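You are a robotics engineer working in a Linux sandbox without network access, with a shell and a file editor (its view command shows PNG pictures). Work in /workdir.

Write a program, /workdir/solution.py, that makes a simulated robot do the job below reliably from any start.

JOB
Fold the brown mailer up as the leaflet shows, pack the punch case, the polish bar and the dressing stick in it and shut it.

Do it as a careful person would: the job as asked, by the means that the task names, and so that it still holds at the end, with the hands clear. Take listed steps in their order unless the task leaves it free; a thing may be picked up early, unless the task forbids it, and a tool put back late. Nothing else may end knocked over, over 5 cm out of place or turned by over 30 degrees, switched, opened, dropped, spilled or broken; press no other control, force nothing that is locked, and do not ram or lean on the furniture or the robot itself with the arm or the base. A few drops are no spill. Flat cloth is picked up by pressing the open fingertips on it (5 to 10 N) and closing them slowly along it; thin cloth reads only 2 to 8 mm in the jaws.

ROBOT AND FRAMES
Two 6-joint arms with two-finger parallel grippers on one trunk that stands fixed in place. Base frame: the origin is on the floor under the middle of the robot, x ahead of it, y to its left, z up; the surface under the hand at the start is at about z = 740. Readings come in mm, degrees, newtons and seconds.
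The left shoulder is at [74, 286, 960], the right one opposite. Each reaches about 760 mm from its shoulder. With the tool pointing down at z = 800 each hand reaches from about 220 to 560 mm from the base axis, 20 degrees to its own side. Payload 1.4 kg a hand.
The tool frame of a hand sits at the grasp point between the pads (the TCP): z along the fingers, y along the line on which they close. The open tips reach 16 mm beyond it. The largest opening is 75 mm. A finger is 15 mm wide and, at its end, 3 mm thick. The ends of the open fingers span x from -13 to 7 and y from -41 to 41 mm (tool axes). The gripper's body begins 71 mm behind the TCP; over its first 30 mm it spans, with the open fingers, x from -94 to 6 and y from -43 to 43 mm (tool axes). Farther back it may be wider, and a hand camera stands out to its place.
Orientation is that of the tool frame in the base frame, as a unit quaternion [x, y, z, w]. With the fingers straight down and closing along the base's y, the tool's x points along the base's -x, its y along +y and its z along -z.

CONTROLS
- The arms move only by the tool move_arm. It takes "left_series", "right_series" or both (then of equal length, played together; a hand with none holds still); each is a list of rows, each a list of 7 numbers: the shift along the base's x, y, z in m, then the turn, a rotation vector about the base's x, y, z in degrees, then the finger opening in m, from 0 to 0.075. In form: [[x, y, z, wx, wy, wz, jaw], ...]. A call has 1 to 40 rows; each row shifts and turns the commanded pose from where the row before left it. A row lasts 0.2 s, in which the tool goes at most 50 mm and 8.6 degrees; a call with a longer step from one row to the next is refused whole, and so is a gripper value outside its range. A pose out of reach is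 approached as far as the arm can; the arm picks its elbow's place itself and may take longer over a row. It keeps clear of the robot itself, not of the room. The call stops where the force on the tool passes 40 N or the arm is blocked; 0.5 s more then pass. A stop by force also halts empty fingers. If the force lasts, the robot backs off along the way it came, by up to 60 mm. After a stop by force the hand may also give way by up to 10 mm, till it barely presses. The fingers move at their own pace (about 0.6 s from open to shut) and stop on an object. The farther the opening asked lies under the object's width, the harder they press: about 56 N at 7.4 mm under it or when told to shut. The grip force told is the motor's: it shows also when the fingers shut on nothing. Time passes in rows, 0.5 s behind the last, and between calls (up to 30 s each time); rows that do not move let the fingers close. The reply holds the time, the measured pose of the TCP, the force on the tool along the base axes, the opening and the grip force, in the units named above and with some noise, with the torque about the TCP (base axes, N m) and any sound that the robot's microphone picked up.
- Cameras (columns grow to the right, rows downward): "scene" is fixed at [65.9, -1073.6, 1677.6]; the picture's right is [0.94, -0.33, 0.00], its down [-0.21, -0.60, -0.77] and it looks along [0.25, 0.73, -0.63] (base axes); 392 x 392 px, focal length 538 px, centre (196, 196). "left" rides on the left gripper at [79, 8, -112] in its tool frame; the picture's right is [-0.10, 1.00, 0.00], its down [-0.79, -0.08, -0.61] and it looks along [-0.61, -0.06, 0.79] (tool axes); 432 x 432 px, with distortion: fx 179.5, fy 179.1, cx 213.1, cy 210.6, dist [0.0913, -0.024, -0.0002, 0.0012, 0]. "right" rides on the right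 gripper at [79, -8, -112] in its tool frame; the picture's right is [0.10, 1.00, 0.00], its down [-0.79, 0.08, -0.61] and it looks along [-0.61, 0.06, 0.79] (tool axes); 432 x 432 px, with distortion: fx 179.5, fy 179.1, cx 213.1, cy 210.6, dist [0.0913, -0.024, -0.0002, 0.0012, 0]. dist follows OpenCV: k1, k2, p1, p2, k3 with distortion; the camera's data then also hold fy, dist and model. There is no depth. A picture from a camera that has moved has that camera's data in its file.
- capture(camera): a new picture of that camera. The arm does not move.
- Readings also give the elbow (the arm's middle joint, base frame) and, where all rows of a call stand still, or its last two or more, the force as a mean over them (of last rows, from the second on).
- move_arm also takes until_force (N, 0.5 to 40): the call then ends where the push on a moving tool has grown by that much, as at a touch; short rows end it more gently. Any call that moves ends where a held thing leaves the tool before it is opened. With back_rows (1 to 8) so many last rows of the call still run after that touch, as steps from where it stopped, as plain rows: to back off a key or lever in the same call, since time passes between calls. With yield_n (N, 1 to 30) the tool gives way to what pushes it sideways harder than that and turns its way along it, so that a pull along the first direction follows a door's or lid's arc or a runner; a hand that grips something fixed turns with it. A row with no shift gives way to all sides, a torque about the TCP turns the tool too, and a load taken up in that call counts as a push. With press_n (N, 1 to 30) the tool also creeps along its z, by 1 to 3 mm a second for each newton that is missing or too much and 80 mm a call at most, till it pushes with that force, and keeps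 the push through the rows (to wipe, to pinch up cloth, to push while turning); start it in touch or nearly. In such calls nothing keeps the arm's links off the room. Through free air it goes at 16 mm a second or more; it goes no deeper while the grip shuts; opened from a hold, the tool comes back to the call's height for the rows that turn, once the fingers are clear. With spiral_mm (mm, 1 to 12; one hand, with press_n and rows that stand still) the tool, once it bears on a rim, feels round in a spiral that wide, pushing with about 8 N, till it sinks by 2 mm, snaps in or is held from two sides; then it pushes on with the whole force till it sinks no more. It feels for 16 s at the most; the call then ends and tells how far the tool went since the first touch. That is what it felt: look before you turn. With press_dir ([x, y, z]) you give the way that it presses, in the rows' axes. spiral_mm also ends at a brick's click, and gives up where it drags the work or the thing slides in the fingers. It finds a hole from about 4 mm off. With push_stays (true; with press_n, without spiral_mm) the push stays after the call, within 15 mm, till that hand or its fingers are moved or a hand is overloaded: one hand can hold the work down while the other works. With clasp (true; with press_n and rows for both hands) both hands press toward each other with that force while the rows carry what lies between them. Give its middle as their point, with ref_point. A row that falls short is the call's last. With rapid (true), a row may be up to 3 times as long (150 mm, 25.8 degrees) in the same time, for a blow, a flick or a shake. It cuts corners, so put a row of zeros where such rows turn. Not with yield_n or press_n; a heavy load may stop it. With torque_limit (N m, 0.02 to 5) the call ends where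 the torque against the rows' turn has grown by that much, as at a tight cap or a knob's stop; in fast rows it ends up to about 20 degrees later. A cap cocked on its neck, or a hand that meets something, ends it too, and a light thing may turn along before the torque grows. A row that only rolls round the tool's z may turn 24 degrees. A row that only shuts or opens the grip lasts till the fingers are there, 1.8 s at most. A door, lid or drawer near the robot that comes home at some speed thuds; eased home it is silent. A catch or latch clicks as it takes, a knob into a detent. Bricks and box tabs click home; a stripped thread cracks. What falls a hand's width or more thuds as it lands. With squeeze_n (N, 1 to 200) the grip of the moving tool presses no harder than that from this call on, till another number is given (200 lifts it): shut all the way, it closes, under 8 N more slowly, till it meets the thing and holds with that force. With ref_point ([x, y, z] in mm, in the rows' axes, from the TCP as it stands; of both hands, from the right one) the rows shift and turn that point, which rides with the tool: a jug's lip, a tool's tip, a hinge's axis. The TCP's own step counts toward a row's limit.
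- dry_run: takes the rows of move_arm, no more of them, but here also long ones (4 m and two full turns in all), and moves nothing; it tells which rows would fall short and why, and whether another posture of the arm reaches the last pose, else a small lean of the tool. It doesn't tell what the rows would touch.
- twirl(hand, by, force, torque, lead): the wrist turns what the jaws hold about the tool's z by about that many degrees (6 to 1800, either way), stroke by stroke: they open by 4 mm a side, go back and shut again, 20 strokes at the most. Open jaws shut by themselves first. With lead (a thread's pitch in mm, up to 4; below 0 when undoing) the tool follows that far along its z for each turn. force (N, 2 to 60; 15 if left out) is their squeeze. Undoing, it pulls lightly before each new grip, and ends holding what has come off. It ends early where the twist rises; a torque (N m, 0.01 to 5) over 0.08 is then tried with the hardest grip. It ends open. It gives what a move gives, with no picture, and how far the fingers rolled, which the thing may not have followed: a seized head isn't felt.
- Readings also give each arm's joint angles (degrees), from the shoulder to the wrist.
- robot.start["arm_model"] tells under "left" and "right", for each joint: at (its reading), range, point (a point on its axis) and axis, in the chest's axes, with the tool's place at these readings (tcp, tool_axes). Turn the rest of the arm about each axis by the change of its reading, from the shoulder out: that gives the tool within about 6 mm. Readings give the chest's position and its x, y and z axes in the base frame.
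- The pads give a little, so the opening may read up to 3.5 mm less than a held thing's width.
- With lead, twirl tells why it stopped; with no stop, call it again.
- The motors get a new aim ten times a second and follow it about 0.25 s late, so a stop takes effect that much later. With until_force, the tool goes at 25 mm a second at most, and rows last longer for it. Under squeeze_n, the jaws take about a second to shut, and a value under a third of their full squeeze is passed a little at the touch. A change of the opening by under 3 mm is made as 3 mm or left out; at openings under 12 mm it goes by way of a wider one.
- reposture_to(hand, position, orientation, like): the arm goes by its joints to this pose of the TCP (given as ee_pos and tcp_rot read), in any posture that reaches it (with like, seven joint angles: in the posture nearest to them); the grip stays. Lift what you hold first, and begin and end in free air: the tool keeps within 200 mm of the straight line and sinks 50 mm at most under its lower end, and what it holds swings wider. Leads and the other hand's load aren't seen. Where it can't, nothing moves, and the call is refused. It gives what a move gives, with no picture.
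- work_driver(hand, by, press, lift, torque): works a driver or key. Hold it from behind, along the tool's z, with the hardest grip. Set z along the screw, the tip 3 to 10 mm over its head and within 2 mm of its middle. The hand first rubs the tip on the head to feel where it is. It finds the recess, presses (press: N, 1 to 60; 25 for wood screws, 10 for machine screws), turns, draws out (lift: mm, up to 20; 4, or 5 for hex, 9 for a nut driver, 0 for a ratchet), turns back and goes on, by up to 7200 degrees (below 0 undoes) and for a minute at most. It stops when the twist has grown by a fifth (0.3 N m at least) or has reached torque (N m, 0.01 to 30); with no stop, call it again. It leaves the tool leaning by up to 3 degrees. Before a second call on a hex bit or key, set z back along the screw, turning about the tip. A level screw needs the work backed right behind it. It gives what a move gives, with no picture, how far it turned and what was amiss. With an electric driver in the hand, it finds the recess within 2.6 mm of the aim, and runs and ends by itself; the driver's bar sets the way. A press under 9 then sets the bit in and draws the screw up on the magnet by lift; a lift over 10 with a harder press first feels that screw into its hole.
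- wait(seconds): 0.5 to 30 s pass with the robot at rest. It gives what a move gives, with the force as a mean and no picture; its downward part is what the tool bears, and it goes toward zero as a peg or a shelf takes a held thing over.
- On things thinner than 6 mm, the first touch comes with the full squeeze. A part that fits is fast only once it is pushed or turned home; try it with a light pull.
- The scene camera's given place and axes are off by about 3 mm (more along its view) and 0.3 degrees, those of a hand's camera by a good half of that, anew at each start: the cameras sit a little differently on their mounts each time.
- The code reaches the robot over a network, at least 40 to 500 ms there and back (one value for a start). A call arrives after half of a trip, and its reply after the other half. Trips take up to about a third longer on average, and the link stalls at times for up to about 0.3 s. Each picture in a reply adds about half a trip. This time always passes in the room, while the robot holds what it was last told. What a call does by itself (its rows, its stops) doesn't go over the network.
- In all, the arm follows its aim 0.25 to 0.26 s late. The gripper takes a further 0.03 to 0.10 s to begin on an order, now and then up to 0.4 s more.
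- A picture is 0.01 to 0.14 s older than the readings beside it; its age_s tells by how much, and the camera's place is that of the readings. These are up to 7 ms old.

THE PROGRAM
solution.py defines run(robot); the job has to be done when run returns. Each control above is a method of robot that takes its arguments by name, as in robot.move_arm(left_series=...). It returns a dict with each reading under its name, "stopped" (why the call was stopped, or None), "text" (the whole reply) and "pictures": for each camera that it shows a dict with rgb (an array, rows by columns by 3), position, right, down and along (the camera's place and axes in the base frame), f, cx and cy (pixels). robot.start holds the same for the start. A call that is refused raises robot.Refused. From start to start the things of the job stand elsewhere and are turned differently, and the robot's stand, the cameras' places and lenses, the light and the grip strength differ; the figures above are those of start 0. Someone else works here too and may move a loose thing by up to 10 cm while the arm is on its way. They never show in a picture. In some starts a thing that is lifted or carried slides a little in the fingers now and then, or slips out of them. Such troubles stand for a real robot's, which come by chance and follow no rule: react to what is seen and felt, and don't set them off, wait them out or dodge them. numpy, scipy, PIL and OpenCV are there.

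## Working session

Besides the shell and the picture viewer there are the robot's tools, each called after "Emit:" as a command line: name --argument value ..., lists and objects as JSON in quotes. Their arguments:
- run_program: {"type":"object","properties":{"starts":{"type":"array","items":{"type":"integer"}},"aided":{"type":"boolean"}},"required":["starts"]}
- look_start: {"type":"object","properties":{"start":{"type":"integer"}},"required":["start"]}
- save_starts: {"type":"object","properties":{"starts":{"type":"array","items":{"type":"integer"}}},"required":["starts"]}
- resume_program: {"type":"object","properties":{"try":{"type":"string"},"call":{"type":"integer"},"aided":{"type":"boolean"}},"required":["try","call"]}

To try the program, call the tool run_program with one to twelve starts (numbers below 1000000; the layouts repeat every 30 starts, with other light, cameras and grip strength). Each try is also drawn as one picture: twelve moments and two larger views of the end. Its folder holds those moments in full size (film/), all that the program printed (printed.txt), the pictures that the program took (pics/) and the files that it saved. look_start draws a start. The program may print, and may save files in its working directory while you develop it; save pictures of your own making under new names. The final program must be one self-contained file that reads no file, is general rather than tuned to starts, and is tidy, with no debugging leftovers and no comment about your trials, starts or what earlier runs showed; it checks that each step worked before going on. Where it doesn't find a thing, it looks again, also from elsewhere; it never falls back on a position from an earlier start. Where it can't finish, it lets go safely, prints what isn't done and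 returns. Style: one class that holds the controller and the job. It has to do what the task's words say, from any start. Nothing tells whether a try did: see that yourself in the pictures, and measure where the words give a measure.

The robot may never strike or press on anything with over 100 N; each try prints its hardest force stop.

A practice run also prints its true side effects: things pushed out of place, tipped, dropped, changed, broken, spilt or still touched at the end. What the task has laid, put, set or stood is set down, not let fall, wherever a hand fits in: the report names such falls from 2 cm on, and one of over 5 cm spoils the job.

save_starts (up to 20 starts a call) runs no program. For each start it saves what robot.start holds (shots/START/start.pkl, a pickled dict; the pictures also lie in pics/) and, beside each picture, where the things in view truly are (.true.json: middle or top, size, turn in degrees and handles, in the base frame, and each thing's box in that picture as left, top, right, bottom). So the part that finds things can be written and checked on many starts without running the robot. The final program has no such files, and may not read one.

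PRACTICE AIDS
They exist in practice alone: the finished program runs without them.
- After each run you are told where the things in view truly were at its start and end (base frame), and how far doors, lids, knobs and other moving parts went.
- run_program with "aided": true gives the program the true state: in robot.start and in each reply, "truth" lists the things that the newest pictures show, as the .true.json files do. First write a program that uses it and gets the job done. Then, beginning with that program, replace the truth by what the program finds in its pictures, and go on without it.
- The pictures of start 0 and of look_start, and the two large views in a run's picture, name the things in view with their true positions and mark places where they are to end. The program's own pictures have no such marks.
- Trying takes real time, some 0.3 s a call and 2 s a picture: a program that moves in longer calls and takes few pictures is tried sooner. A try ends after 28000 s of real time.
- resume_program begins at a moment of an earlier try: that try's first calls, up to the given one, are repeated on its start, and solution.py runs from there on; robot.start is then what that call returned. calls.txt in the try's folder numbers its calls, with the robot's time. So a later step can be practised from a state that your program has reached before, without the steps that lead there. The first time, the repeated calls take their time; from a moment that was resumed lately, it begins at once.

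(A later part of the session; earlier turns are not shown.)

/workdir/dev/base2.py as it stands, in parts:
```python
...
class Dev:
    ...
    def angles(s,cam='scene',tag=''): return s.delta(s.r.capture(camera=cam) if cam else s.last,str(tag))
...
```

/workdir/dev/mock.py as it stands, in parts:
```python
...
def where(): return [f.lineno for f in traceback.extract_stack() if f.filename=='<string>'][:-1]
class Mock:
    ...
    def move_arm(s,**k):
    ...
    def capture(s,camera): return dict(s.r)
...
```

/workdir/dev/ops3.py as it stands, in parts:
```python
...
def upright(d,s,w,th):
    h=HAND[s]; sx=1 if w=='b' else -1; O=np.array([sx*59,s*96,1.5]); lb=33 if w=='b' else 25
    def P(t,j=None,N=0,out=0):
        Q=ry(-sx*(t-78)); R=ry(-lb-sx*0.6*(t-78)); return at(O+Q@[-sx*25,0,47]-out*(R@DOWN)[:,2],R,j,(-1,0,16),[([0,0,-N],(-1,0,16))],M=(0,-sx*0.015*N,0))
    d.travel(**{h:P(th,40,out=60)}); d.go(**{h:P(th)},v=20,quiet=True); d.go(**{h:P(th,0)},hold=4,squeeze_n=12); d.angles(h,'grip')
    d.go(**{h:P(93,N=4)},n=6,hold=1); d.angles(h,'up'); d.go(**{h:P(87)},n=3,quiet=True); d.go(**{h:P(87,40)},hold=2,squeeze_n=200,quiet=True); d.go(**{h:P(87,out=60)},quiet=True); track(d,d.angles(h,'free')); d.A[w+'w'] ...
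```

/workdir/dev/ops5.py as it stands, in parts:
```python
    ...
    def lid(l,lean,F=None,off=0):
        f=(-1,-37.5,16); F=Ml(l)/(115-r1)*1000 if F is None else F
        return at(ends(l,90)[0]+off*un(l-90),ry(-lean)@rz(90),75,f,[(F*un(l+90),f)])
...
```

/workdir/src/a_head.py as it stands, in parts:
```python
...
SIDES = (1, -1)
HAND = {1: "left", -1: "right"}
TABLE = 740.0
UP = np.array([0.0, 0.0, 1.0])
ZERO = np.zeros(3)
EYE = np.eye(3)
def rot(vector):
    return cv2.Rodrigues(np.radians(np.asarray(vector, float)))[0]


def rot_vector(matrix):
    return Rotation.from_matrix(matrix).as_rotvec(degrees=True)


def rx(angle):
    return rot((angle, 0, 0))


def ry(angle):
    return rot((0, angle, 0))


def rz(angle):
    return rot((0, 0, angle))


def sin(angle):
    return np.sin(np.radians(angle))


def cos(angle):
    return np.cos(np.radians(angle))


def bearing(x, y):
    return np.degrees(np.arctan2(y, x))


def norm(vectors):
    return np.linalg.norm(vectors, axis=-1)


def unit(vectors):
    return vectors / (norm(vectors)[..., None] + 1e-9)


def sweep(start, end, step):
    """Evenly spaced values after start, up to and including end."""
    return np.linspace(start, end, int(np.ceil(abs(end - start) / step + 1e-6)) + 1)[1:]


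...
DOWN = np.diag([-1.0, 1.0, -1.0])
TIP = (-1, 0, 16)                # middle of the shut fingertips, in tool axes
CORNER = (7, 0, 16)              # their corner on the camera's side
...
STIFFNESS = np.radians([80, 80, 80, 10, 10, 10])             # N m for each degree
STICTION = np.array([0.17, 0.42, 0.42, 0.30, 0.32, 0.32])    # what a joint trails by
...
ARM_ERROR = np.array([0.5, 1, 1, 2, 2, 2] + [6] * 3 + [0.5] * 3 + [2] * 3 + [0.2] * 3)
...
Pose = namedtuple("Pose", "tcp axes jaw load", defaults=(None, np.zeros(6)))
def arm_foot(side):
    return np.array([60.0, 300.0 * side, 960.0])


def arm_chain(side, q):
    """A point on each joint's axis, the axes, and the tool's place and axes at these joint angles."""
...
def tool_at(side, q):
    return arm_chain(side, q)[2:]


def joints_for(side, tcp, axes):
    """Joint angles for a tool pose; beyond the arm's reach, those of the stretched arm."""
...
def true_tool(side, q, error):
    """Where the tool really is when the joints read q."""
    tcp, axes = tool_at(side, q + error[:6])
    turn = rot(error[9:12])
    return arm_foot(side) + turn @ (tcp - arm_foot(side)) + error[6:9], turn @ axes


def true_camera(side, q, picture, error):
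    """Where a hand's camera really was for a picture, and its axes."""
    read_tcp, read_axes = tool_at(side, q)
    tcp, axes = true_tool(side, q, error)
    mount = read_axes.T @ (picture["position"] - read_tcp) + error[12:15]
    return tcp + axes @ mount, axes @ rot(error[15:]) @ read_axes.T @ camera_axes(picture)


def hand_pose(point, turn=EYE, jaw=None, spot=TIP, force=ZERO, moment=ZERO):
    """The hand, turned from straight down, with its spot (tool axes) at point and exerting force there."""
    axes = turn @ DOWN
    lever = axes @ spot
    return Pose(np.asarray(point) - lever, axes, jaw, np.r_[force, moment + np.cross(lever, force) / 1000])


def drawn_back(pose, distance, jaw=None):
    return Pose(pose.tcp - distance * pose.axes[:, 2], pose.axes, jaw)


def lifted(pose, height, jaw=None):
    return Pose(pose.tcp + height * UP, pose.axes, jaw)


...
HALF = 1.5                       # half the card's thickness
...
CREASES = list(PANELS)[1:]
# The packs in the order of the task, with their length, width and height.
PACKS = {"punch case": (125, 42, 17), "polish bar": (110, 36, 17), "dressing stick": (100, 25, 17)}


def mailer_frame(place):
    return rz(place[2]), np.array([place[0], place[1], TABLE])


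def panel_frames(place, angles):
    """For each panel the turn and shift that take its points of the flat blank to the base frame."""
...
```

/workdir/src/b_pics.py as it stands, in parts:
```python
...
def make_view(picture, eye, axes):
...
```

```bash
cd /workdir && cat > src/c_arm.py <<'E'
class Packer:
    """Drives the two arms, keeps track of the mailer and the packs, and does the job."""

    def __init__(self, robot):
        self.robot, self.reading = robot, robot.start
        self.error = {side: np.zeros(len(ARM_ERROR)) for side in SIDES}
        self.aim, self.sent, self.trend, self.trim = {}, {}, {}, {}
        for side in SIDES:
            self.take_over(side)
        self.clicks = 0
        self.place, self.angles = np.array([340.0, 0.0, 0.0]), dict.fromkeys(CREASES, 0.0)
        self.packs, self.packed, self.locked = {}, [], []
        self.lead, self.stations, self.floor = -1, {}, None
        self.tries = Counter()

    # ---------------------------------------------------------------------------------- controller

    def joints(self, side):
        hand = HAND[side]
        axes = Rotation.from_quat(self.reading[hand + "_tcp_rot"]).as_matrix()
        return joints_for(side, np.array(self.reading[hand + "_ee_pos"]), axes)

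    def opening(self, side):
        return self.reading[HAND[side] + "_gripper_width"]

    def pose(self, side):
        return Pose(*true_tool(side, self.joints(side), self.error[side]))

    def joints_to(self, side, pose):
        """What the joints read when the hand is truly at this pose."""
        error, foot = self.error[side], arm_foot(side)
        back = rot(-error[9:12])
        return joints_for(side, foot + back @ (pose.tcp - error[6:9] - foot), back @ pose.axes) - error[:6]

    def take_over(self, side):
        """Goes on from where the hand is measured to be, as the robot does after a stop."""
        jaw = self.aim[side].jaw if side in self.aim else self.opening(side)
        self.aim[side] = self.pose(side)._replace(jaw=jaw)
        self.sent[side] = tool_at(side, self.joints(side))
        self.trend[side], self.trim[side] = np.zeros(6), np.zeros(6)

    def row_to(self, side, pose):
        """The next row.  It leads the soft joints by what friction and the load hold them back."""
        q = self.joints_to(side, pose)
        self.trend[side] = np.clip(self.trend[side] + 10 * (q - self.joints_to(side, self.aim[side])), -1, 1)
        points, axes, tcp, _ = arm_chain(side, q)
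        torque = np.cross(axes, (tcp - points) / 1000) @ pose.load[:3] + axes @ pose.load[3:]
        tcp, axes = tool_at(side, q + STICTION * self.trend[side] + self.trim[side] + torque / STIFFNESS)
        shift, turn = tcp - self.sent[side][0], rot_vector(axes @ self.sent[side][1].T)
        self.aim[side], self.sent[side] = pose, (tcp, axes)
        return np.r_[shift / 1000, turn, np.clip(pose.jaw, 0, 75) / 1000]

    def play(self, steps, squeeze=None):
        """Runs each hand through its poses, one to a row.  Raises when the arm meets something hard."""
        options = {} if squeeze is None else {"squeeze_n": squeeze}
        done, count = 0, max(map(len, steps.values()))
        while done < count:
            series, marks = {side: [] for side in steps}, []
            while done < count and len(marks) < 32:
                rows = {side: self.row_to(side, poses[min(done, len(poses) - 1)]) for side, poses in steps.items()}
                parts = 1 + int(max(max(norm(row[:3]) / 0.048, norm(row[3:6]) / 8.4) for row in rows.values()))
                done += 1
                marks += [done] * parts
                for side, row in rows.items():
                    series[side] += [[*(row[:6] / parts), row[6]]] * parts
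            self.reading = self.robot.move_arm(
                **{HAND[side] + "_series": rows for side, rows in series.items()}, **options)
            text, stopped = self.reading["text"], self.reading["stopped"]
            self.clicks += "click" in text
            if stopped or "out of reach" in text:
                for side in SIDES:
                    if side in steps or f"({HAND[side]} hand)" in text:
                        self.take_over(side)
                row = re.search(r"stopped in row (\d+).*left the tool", text)
                if stopped and not row:
                    raise RuntimeError(f"the arm was stopped: {stopped}")
                if row:
                    done = marks[min(int(row[1]), len(marks)) - 1]

    def move(self, side, *path, other=(), speed=35, rows=None, hold=0, squeeze=None):
        """Moves a hand (and the other one with it) in straight lines, at speed mm a row or in rows rows each."""
        steps = {}
        for hand, poses in ((side, path), (-side, other)):
            start = self.aim[hand]
            for end in poses:
                shift, turn = end.tcp - start.tcp, rot_vector(end.axes @ start.axes.T)
                load, jaw = end.load - start.load, start.jaw if end.jaw is None else end.jaw
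                count = rows or int(np.ceil(max(1, norm(shift) / speed, norm(turn) / 7 + norm(load[:3]) / 5)))
                steps.setdefault(hand, []).extend(
                    Pose(start.tcp + u * shift, rot(u * turn) @ start.axes, jaw, start.load + u * load)
                    for u in np.linspace(0, 1, count + 1)[1:])
                start = steps[hand][-1]
        self.play({hand: poses + poses[-1:] * hold for hand, poses in steps.items()}, squeeze)

    def travel(self, side, *path, other=(), hold=0):
        """Moves through free air, joint by joint."""
        steps = {}
        for hand, poses in ((side, path), (-side, other)):
            start = self.aim[hand]
            for end in poses:
                self.trim[hand] = np.zeros(6)
                q0, q1 = joints_for(hand, *start[:2]), joints_for(hand, *end[:2])
                count = 1 + int(max(abs(q1 - q0).max() / 7, norm(end.tcp - start.tcp) / 35))
                jaw = start.jaw if end.jaw is None else end.jaw
                steps.setdefault(hand, []).extend(
                    Pose(*tool_at(hand, q), jaw) for q in np.linspace(q0, q1, count + 1)[1:])
                start = steps[hand][-1]
        self.play({hand: poses + poses[-1:] * hold for hand, poses in steps.items()})

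    def settle(self, side):
        """Corrects, in free air, what the hand is still off its aim."""
        for _ in range(4):
            if norm(self.pose(side).tcp - self.aim[side].tcp) < 0.8:
                return
            miss = self.joints_to(side, self.aim[side]) - self.joints(side)
            trend = np.where(abs(miss) > 0.06, np.sign(miss), self.trend[side])
            self.trim[side] += np.where(trend == self.trend[side], miss, 0)
            self.trend[side] = trend
            self.move(side, self.aim[side], hold=1)

    def grip(self, side, jaw, squeeze=200, hold=3):
        self.move(side, self.aim[side]._replace(jaw=jaw), hold=hold, squeeze=squeeze)

E
cat > src/d_eye.py <<'E'
    # -------------------------------------------------------------------------------------- seeing

    def view(self, side):
        picture = self.robot.capture(camera=HAND[side])["pictures"][HAND[side]]
        return make_view(picture, *true_camera(side, self.joints(side), picture, self.error[side]))

    def lookout(self, side):
        """Where a hand waits, with the mailer in its camera's view."""
        return hand_pose((370, 190 * side, 930), ry(-8) @ rx(-35 * side), 0)

    def withdraw(self):
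        self.travel(1, self.lookout(1), other=[self.lookout(-1)], hold=1)

E
cat > src/e_fold.py <<'E'
    # ---------------------------------------------------------------------------- holds on the card

    def at(self, point, turn=EYE, jaw=None, spot=TIP, force=ZERO, moment=ZERO):
        """Like hand_pose, in the mailer frame."""
        frame, origin = mailer_frame(self.place)
        return hand_pose(origin + frame @ point, frame @ turn, jaw, spot, frame @ force, frame @ moment)

    def on_panel(self, name, angles, point, depth=HALF):
        """Where a point of the flat blank is at these crease angles, and its panel's axes (mailer frame)."""
        turn, shift = panel_frames(ZERO, {**self.angles, **angles})[name]
        return turn @ (*point, depth) + shift - TABLE * UP, turn

    def face_grip(self, side, name, angles, point, azimuth, jaw=None, force=ZERO, through=None, moment=ZERO):
        """The jaws on both faces of a panel, the hand lying in its plane toward azimuth."""
        tip, turn = self.on_panel(name, angles, point)
        z, y = -rz(azimuth)[:, 0], -side * UP
        lever = ZERO if through is None else through - tip
        axes = turn @ np.column_stack([np.cross(y, z), y, z])
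        return self.at(tip, axes @ DOWN, jaw, TIP, force, moment + np.cross(lever, force) / 1000)

    def poke(self, name, angles, point, turn, force=0.0, down=0.0):
        """The shut fingertips against a panel's outer face, pushing to fold it."""
        tip, axes = self.on_panel(name, angles, point, 0)
        inward, tool = axes[:, 2], turn @ DOWN
        tip = tip - inward * (8 * abs(tool[:, 0] @ inward) + 3 * abs(tool[:, 1] @ inward))
        return self.at(tip, turn, 0, TIP, force * (inward - down * UP))

    def hold_down(self, side, point, turn, force, way=UP, spot=CORNER):
        """Sets the shut fingertips down along way and keeps them pressing.  Returns the way back."""
        def above(distance, press=0):
            return self.at(point + distance * way, turn, 0, spot, -press * UP)

        clear = min(115, 190 - 1.7 * point[2])
        self.travel(side, above(clear))
        self.move(side, above(8), speed=20)
        self.settle(side)
        self.move(side, above(0), above(0, force), speed=4, hold=1)
        return above(0), above(clear)

    def hold_bottom(self, side, force):
        """Holds the mailer by its bottom, reaching in under the standing lid."""
        turn = ry(-23) @ rx(-4 * side)
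        return self.hold_down(side, np.array([-12, 37 * side, 2]), turn, force, turn[:, 2])

    def pinch(self, side, hinge, azimuth, length, top, tilt=0, inset=3, press=16, squeeze=10):
        """Tips up a flat panel between one fingertip on its crease and one at its edge.

        Returns the pose as a function of height, lean and opening, and whether the panel came along.
        """
        jaw = min(75, length - inset + 6.5)
        spot = ({1: 7, 0: -1, -1: -9}[np.sign(tilt)], -side * jaw / 2, 16)
        point = np.array([*hinge, 0]) - inset * rz(azimuth)[:, 0]

        def pose(height, lean, opening=None, far=0, near=0):
            turn = rz(azimuth) @ ry(lean) @ rx(side * tilt) @ rz(90 * side)
            across = turn[:, 1] * side * (jaw + 1)
            return self.at(point + height * UP, turn, opening, spot, -(far + near) * UP,
                           np.cross(across, -near * UP) / 1000)

        self.move(side, pose(30, -2.6, jaw))
        self.move(side, pose(8, -2.6), speed=15)
        self.settle(side)
        self.move(side, pose(0, -2.6), pose(0, -2.6, None, press, 1), speed=4, hold=1)
        self.move(side, *[pose(0, lean, jaw - 25, press) for lean in sweep(-2.6, 1, 0.26)],
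                  *[pose(0, lean, None, press, -1) for lean in (2, 4, 7)], rows=1, squeeze=squeeze)
        self.move(side, *[pose(0, lean, None, press - 2, -2) for lean in sweep(7, top, 5)])
        return pose, self.opening(side) > 58

    # ------------------------------------------------------------------------------------- folding

    def slide_to(self, goal):
        """Slides the blank to a place with a fingertip on each side wall."""
        lid_up = self.angles["back"] > 45
        turn = {side: rx(-8 * side) @ rz(side * (25 if lid_up else -45)) for side in SIDES}
        start, press = self.place.copy(), 6

        def pose(side, height, way=0.0, down=0.0, pull=0.0):
            def spot(u):
                frame, origin = mailer_frame(start + u * (goal - start))
                near = min(start[0] - side * 210 * sin(start[2]), goal[0] - side * 210 * sin(goal[2]))
                return origin + frame @ (np.clip(270 - near, -15, 45), 210 * side, height)

            course = spot(1) - spot(0)
            return hand_pose(spot(way), turn[side], 0, (0, 0, 16), pull * course / (norm(course) + 2) - down * UP)

        def both(stages, **options):
            self.move(1, *[pose(1, *stage) for stage in stages],
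                      other=[pose(-1, *stage) for stage in stages], **options)

        self.travel(1, pose(1, 110), other=[pose(-1, 110)])
        both([(14,)])
        both([(2,), (2, 0, press)], rows=3)
        length = norm((goal - start)[:2]) + 3.6 * abs(goal[2] - start[2])
        both([(2, way, press, 0.55 * press) for way in [0, *sweep(0, 1, 10 / length), 1, 1]]
             + [(2, 1, press / 2, 0.27 * press), (2, 1), (14, 1), (30, 1), (70, 1), (110, 1)], rows=1)
        self.place = np.array(goal, float)

    def crease_front(self):
        """Tips the front wall up far enough for a fingertip to get behind its edge."""
        side = self.lead
        self.travel(side, self.at((-97, 68 * side, 110), rz(90 * side), 75))
        pose, _ = self.pinch(side, (-59, 68 * side), 0, 72.5, 30)
        self.move(side, pose(3, 30, 75), hold=2, squeeze=200)
        self.move(side, pose(12, 20), pose(20, 5), pose(100, 0))
        self.angles["front"] = 11

    def raise_front(self):
        """Hooks the front wall up and presses it far over, so that it springs back to upright."""
        side, start, top = self.lead, self.angles["front"], 152

        def pose(angle, radius, depth=0.0, jaw=28.0, inward=0.0, onward=0.0, down=0.0, clear=0.0):
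            out, over = -ry(angle)[:, 0], ry(angle)[:, 2]
            point = np.array([-59, 68 * side, HALF]) + radius * out - (HALF + clear) * over
            return self.at(point, rz(90 * side), jaw, (-1, side * jaw / 2, 16 - depth),
                           onward * over - inward * out - down * UP)

        def hook(angle, radius=72.5, share=1.0, clear=0.0):
            return pose(angle, radius, np.interp(angle, (60, 85), (9, 14)), np.interp(angle, (60, 85), (75, 28)),
                        share * np.interp(angle, (40, 80), (4, 0)), share * wall_moment(angle) / 0.0725, 0, clear)

        start = min(start, 80)
        before = hook(start, 80, 0, 8 * sin(start))
        self.travel(side, lifted(before, 90), other=[self.at((20, -110 * side, 130), rx(25 * side), 0)])
        self.move(side, lifted(before, 12))
        self.move(side, before, speed=10)
        release = self.hold_down(-side, np.array([28, 5 * side, 2]), rx(38 * side), 20)
        self.settle(side)
        self.move(side, pose(start, 72.5, 9, None or before.jaw, 4 * (start < 60)), speed=4, hold=1)
        self.move(side, *[hook(angle) for angle in sweep(start, 85, 5)])
        self.move(side, *[pose(angle, 59, onward=wall_moment(angle) / 0.059) for angle in sweep(85, 135, 6)])
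        self.move(side, pose(137, 59, onward=1, down=7), rows=3)
        self.move(-side, *release)
        self.move(side, pose(145, 59, onward=1, down=11), pose(top, 59, onward=1, down=16), rows=4, hold=2)
        self.move(side, *[pose(angle, 59, down=(angle - 83) / 10) for angle in (top, 145, 138, 131, 125)])
        self.move(side, *[pose(angle, 59) for angle in (110, 95, 85)], pose(85, 130), speed=30)
        self.angles.update({"front": 83, ("front ear", 1): -8, ("front ear", -1): -8})

    def raise_back(self):
        """One hand tips the back wall up, the other takes it by an ear and turns it far over."""
        side, top = self.lead, 153
        start = self.angles["back"] if self.angles["back"] > 40 else 58
        ear = ("back ear", -side)

        def hold(angle, jaw=None, out=0, moment=0.0, down=0.0):
            bend = np.interp(angle, (58, 80, 105, 135, 145, 155), (5, 0, 0, -9, -19, -42))
            couple = moment / 0.118
            through = np.array([59 * (down - couple) / (down + couple + 1e-9), -95 * side, 0])
            return self.face_grip(-side, ear, {"back": angle, ear: bend}, (112 + 0.44 * out, -side * (131 + 0.9 * out)),
                                  -63 * side, jaw, -(couple + down) * UP, through)

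        def turning(angle):
            binding = np.interp(angle, (137, 143, 155), (0, 0.25, 0.5))
            return hold(angle, None, 0, wall_moment(angle) + binding, np.interp(angle, (135, 145), (2, 5)))

        pinched = None
        if self.angles["back"] <= 40:
            self.travel(side, self.at((-20, 117 * side, 140), EYE, 75), self.at((90, 117 * side, 90), rz(-90 * side)))
            pinched, held = self.pinch(side, (59, 117 * side), 180, 69.5, start + 1, -3, -1, 20, 14)
            if not held:
                self.move(side, pinched(3, start, 75), hold=2, squeeze=200)
                self.move(side, pinched(30, 0), pinched(100, 0))
                return
            self.angles["back"] = start
        self.travel(-side, hold(start, 36, 32))
        self.move(-side, hold(start), speed=20)
        self.grip(-side, 0)
        held = self.opening(-side) > 1
        if pinched:
            self.move(side, pinched(3, start, 75), other=[turning(start)], hold=2)
            self.move(side, pinched(25, start - 5), self.at((20, 215 * side, 130), rx(-25 * side) @ rz(-90 * side), 0))
        if held:
            self.move(-side, *map(turning, [*sweep(start, 135, 5), *sweep(135, top, 1.5)]), hold=2)
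            self.move(-side, *[hold(angle, down=np.interp(angle, (85, 148), (0, 4)))
                               for angle in (top, *sweep(top, 86, 10))], hold=1)
            self.angles["back"] = 83
        self.grip(-side, 36, hold=2)
        self.move(-side, hold(86 if held else start, None, 32))

    def fold_ears(self, side):
        """Pushes the ears of one side far in, so that they come to rest square to their walls."""
        release = self.hold_bottom(-side, 15)
        for wall in ("back", "front"):
            if self.angles[wall + " ear", side] < EAR_IN:
                self.fold_ear(side, wall)
        self.travel(side, self.lookout(side))
        self.move(-side, *release)

    def fold_ear(self, side, wall):
        name, end, top = (wall + " ear", side), 1 if wall == "back" else -1, 153
        start, standing = self.angles[name] - 16, min(self.angles[wall] + 3, 86)
        stages, *leans = np.array(EAR_LEANS[wall]).T

        def pose(angle, height, force=0.0):
            back, out, yaw = (np.interp(angle, stages, lean) for lean in leans)
            return self.poke(name, {wall: standing, name: angle}, (end * (59 + height), 142 * side),
                             ry(-back) @ rx(-side * out) @ rz(side * yaw), force, 0.6 * (angle > 55))

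        def push(angle):
            return 0.032 * (0.4 * max(angle, 0) + 8) * (angle > -5)

        self.travel(side, drawn_back(pose(start, 24), 100))
        self.move(side, pose(start, 24), speed=20)
        self.move(side, *[pose(angle, np.interp(angle, (55, top), (24, 13)), push(angle))
                          for angle in [*sweep(start, 130, 6), *sweep(130, top, 4)]], hold=2)
        self.move(side, *[pose(angle, np.interp(angle, (95, top), (9, 13)), push(top) * (angle - 85) / (top - 85))
                          for angle in sweep(top, 95, 7.5)], pose(72, 10), drawn_back(pose(72, 10), 100))
        self.angles[name] = 85

    def set_upright(self, side, wall):
        """Takes a wall lightly by its ear and stands it up, as the ear has to fit into the side wall."""
        end, start = 1 if wall == "back" else -1, self.angles[wall]

        def pose(angle, jaw=None, down=0):
            point = np.array([59 * end, 96 * side, HALF]) + ry(-end * (angle - 78)) @ (-25 * end, 0, 47)
            turn = ry(-29 - end * (4 + 0.6 * (angle - 78)))
            return self.at(point, turn, jaw, TIP, -down * UP, np.array([0, -0.015 * end * down, 0]))

        self.travel(side, drawn_back(pose(start), 60, 40))
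        self.move(side, pose(start), speed=20)
        self.grip(side, 0, 12, 4)
        self.move(side, pose(93, None, 4), rows=6, hold=1)
        self.move(side, pose(87), rows=3)
        self.grip(side, 40, hold=2)
        self.move(side, drawn_back(pose(87), 60))
        self.angles[wall] = 84

    def roll_side(self, side):
        """Raises a side wall, rolls its inner half in over the ears and presses the tabs home."""
        def way(angle):
            return np.array([0, side * cos(angle), sin(angle)])

        def under(outer, top, inner, radius):
            flap = outer + top + inner
            return (np.array([8, 98 * side, HALF]) + 73.3 * way(outer) + 6.9 * way(outer + top)
                    + radius * way(flap) - HALF * way(flap + 90))

        def finger(point, tilt, jaw, force=ZERO, lean=33):
            turn = rz(side * 15 * min(1, tilt / 30) * (lean - 10) / 23) @ ry(-lean) @ rx(-side * tilt)
            return self.at(point, turn, jaw, (4 * (lean > 12), -side * jaw / 2, 16), force)

        def fork(top, inner, radius):
            point, flap = under(88, top, inner, radius), 88 + top + inner
            wide = abs(point[1] - 101 * side)
            high = np.clip(point[2] - 35, 0, np.sqrt(max(75 ** 2 - wide ** 2, 0)))
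            return finger(point, bearing(wide, high), np.hypot(wide, high), 2 * (way(flap + 90) + way(flap))[2] * UP)

        release = self.hold_bottom(-side, 10)
        if self.angles["outer", side] + self.angles["top", side] + self.angles["inner", side] < 10:
            self.crease_side(side)
        self.move(side, finger((8, 270 * side, 60), 50, 0, lean=10), finger((8, 262 * side, 8), 50, 0, lean=10))
        self.move(side, finger((8, 238 * side, 5), 50, 0, lean=10), speed=8)
        stages = [(3, 2, 18), (15, 5, 20), (30, 7, 22), (45, 8, 22), (65, 8, 22), (80, 8, 22)]
        self.move(side, *[finger(under(*stage, radius) - 4 * way(sum(stage) + 90), 50, 0, 0.83 * way(sum(stage) + 90), lean)
                          for stage, radius, lean in zip(stages, np.linspace(55, 44, 6), np.linspace(10, 33, 6))], speed=12)
        self.angles.update({("outer", side): 88, ("top", side): 30, ("inner", side): 30})
        self.move(side, finger(under(80, 8, 22, 44) - 2 * way(200), 50, 75, 1.2 * way(200)), hold=2)
        self.move(side, fork(30, 25, 44), fork(55, 28, 46), fork(75, 30, 48), rows=3, squeeze=200)
        self.move(-side, *release)
        self.travel(-side, self.lookout(-side))
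        self.angles.update({("top", side): 85, ("inner", side): 95})
        for pair in (((90, 35, 51), (95, 48, 54)), ((95, 60, 56), (95, 72, 58)), ((92, 84, 58), (90, 90, 58))):
            self.move(side, *[fork(*stage) for stage in pair], rows=3)
        self.grip(side, 0)
        self.press_tabs(side)

    def crease_side(self, side):
        """Tips the inner half of a side wall up far enough for the fingertips to get under it."""
        self.travel(side, self.at((-42, 215 * side, 120), ry(-8), 75))
        for _ in range(3):
            pose, held = self.pinch(side, (-45, 178.2 * side), -90 * side, 71.1, 31, 10, 3, 18, 12)
            self.move(side, pose(3, 31, 75), hold=2, squeeze=200)
            self.move(side, pose(15, 22), pose(50, 0))
            if held:
                return
        raise RuntimeError("the side wall slips out of the pinch")

    def press_tabs(self, side):
        """With the jaws still astride the double wall, bears on its top with the palm till it clicks."""
        def pose(height, jaw=None, palm=0, fingers=0):
            turn = ry(-34)
            moment = np.cross(turn @ DOWN @ (7, 0, -87), -palm * UP) / 1000
            return self.at((10, 95 * side, height), turn, jaw, TIP, -(palm + fingers) * UP, moment)

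        before = self.clicks
        self.move(side, pose(18), rows=2, hold=2, squeeze=6)
        self.move(side, pose(13, None, 3, 3), rows=3)
        for height, palm in ((10, 9), (8, 15), (7, 20), (6, 25)):
            heard = self.clicks > before
            self.move(side, pose(height, None, palm, 3), rows=3, hold=1)
            if heard:
                break
        self.move(side, pose(10, None, 3), rows=3)
        self.grip(side, 30, hold=2)
        self.move(side, drawn_back(pose(10), 100))
        if self.clicks > before:
            self.locked.append(side)

    # ------------------------------------------------------------------------------------ shutting

    def tuck_grip(self, side, bend=0.0, jaw=None, out=0, moment=0.0):
        point = np.array([287 + out * cos(55), side * (62 + out * sin(55))])
        return self.face_grip(side, "tuck", {"tuck": bend}, point, 55 * side, jaw, moment=np.array([0, -moment, 0]))

    def take_tuck(self, side):
        bend = self.angles["tuck"]
        self.travel(side, self.tuck_grip(side, bend, 40, 70))
        self.move(side, self.tuck_grip(side, bend, None, 15))
        self.settle(side)
        self.move(side, self.tuck_grip(side, bend), speed=10)
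        self.grip(side, 0, hold=4)
        if self.opening(side) < 1:
            raise RuntimeError("the tuck flap is not in the jaws")

    def leave_tuck(self, side):
        self.grip(side, 30, hold=2)
        self.move(side, self.tuck_grip(side, self.angles["tuck"], None, 70))

    def fold_wing(self, side):
        """Pushes a wing of the lid far in while the other hand holds the lid by its tuck flap."""
        name, top = ("wing", side), 160
        start = self.angles[name] - 16

        def pose(angle, force=0.0):
            back = np.interp(angle, (-15, 30, 90, 162), (-8, 3, 18, 42))
            return self.poke(name, {name: angle}, (198, 137.3 * side), ry(-back) @ rx(-45 * side) @ rz(65 * side), force)

        def push(angle):
            return 0.05 * (0.4 * max(angle, 0) + 8) * (angle > -5)

        self.take_tuck(-side)
        self.travel(side, drawn_back(pose(start), 60))
        self.move(side, pose(start), speed=20)
        self.move(side, *[pose(angle, push(angle)) for angle in [*sweep(start, 130, 8), *sweep(130, top, 3)]], hold=2)
        self.move(side, *[pose(angle, push(top) * max(0, angle - 88) / (top - 88)) for angle in sweep(top, 75, 12.5)],
                  drawn_back(pose(75), 60))
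        self.angles[name] = 95
        self.leave_tuck(-side)

    def hold_wall(self, side):
        """Holds the box by the top of a side wall, clear of the lid's way."""
        return self.hold_down(side, np.array([-10, 96 * side, 77]), rx(-45 * side), 12, unit(np.array([0, 0.6 * side, 1])), TIP)

    def bend_tuck(self):
        side = -1
        release = self.hold_wall(-side)
        self.take_tuck(side)
        self.move(side, *[self.tuck_grip(side, bend, moment=0.22 * min(1, bend / 14))
                          for bend in sweep(self.angles["tuck"], 80, 9)], hold=1)
        self.move(side, *[self.tuck_grip(side, bend, moment=tuck_moment(bend)) for bend in (70, 55, 42)])
        self.angles["tuck"] = 41
        self.leave_tuck(side)
        self.move(-side, *release)

    def shut_lid(self):
        """Takes lid and tuck flap in the fork of the jaws, leads the flap in and presses the lid down."""
        side, on_lid, on_tuck = -1, 42, 48
        hinge = np.array([59, -25, HALF]) + 72.7 * ry(-self.angles["back"])[:, 0]

        def way(angle):
            return np.array([-sin(angle), 0, cos(angle)])

        def touches(lid, tuck):
            fold = hinge + 115 * way(lid)
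            return (fold - on_lid * way(lid) + HALF * way(lid - 90),
                    fold + on_tuck * way(lid + tuck) + HALF * way(lid + tuck - 90))

        def by_tuck(lid, tuck, lean, clear=0):
            across = 1000 * tuck_moment(tuck) / on_tuck
            along = (1000 * lid_moment(lid) - across * (on_tuck + 115 * cos(tuck))) / (115 * sin(tuck))
            point = touches(lid, tuck)[1] + (clear + 0.1 * max(0, 20 - lid)) * way(lid + tuck - 90)
            return self.at(point, ry(-lean) @ rx(max(0, 20 - 0.7 * lid)) @ rz(90), 75, (-1, 37.5, 16),
                           across * way(lid + tuck + 90) + along * way(lid + tuck))

        def by_both(lid, tuck, narrower):
            back, front = touches(lid, tuck)
            middle, span = (back + front) / 2, back - front
            out = unit(middle - hinge)
            force = np.cross(out, (0, 1, 0)) * 1000 * lid_moment(lid) / norm(middle - hinge) - 4 * out
            return self.at(middle, ry(-bearing(span[0], span[2])) @ rz(90), norm(span) - narrower, TIP, force)

        def by_lid(lid, lean, force, jaw=75, clear=0):
            return self.at(touches(lid, 90)[0] + clear * way(lid - 90), ry(-lean) @ rz(90), jaw,
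                           (-1, -jaw / 2, 16), force * way(lid + 90))

        release = self.hold_wall(-side)
        self.travel(side, self.at((-20, -140, 260), ry(-20) @ rx(25) @ rz(50), 75), by_tuck(0, 40, 18, 30))
        self.move(side, by_tuck(0, 40, 18, 2), speed=10)
        self.move(side, by_tuck(7, 50, 15), by_tuck(14, 59, 10), by_tuck(26, 64, 2), by_tuck(33, 74, -4), rows=3)
        self.angles.update(lid=40, tuck=100)
        self.move(side, by_both(36, 85, 0), by_both(40, 100, 2), by_both(44, 114, 6), rows=3, hold=2, squeeze=10)
        self.angles.update(lid=60, tuck=110)
        self.move(side, by_both(52, 114, 6), by_both(58, 114, 6), by_both(63, 114, 6), rows=3)
        self.move(side, by_lid(66, 20, 3, 58), by_lid(72, 4, 4, 60), rows=3, squeeze=200)
        self.angles.update(lid=90, tuck=90)
        self.move(side, by_lid(80, -2, 5, 60), by_lid(88, -6, 7, 60), by_lid(90, -6, 12, 60), rows=3, hold=2)
        self.move(side, by_lid(90, -6, 0, 60), by_lid(90, -6, 0, 60, 70), rows=3)
        self.move(-side, *release)

E
python3 - <<'E'
s=open('/workdir/src/a_head.py').read()
s=s.replace('''def mailer_frame(place):''','''# How the hand leans back, leans out and turns while it pushes an ear in, by the ear's angle.
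EAR_LEANS = {"back": [(-20, 0, 35, 30), (45, 5, 35, 35), (90, 22, 32, 52), (130, 30, 30, 65), (155, 32, 30, 70)],
             "front": [(-20, 10, 25, 55), (45, 10, 22, 58), (90, 8, 20, 65), (155, 2, 22, 70)]}
EAR_IN = 68


def wall_moment(angle):
    return 0.0052 * (0.4 * angle + 8)


def lid_moment(angle):
    return np.interp(angle, (0, 13, 60, 90), (0, 0.16, 0.19, 0.25))


def tuck_moment(angle):
    """What it takes to bend the tuck flap on from where its first bend left it."""
    return np.interp(angle, (40, 79, 114), (0, 0.22, 0.26))


def mailer_frame(place):''').replace('"dressing stick": (100, 25, 17)}\n\n\n#','"dressing stick": (100, 25, 17)}\n#')
open('/workdir/src/a_head.py','w').write(s)
E
```

```text
(no output)
```

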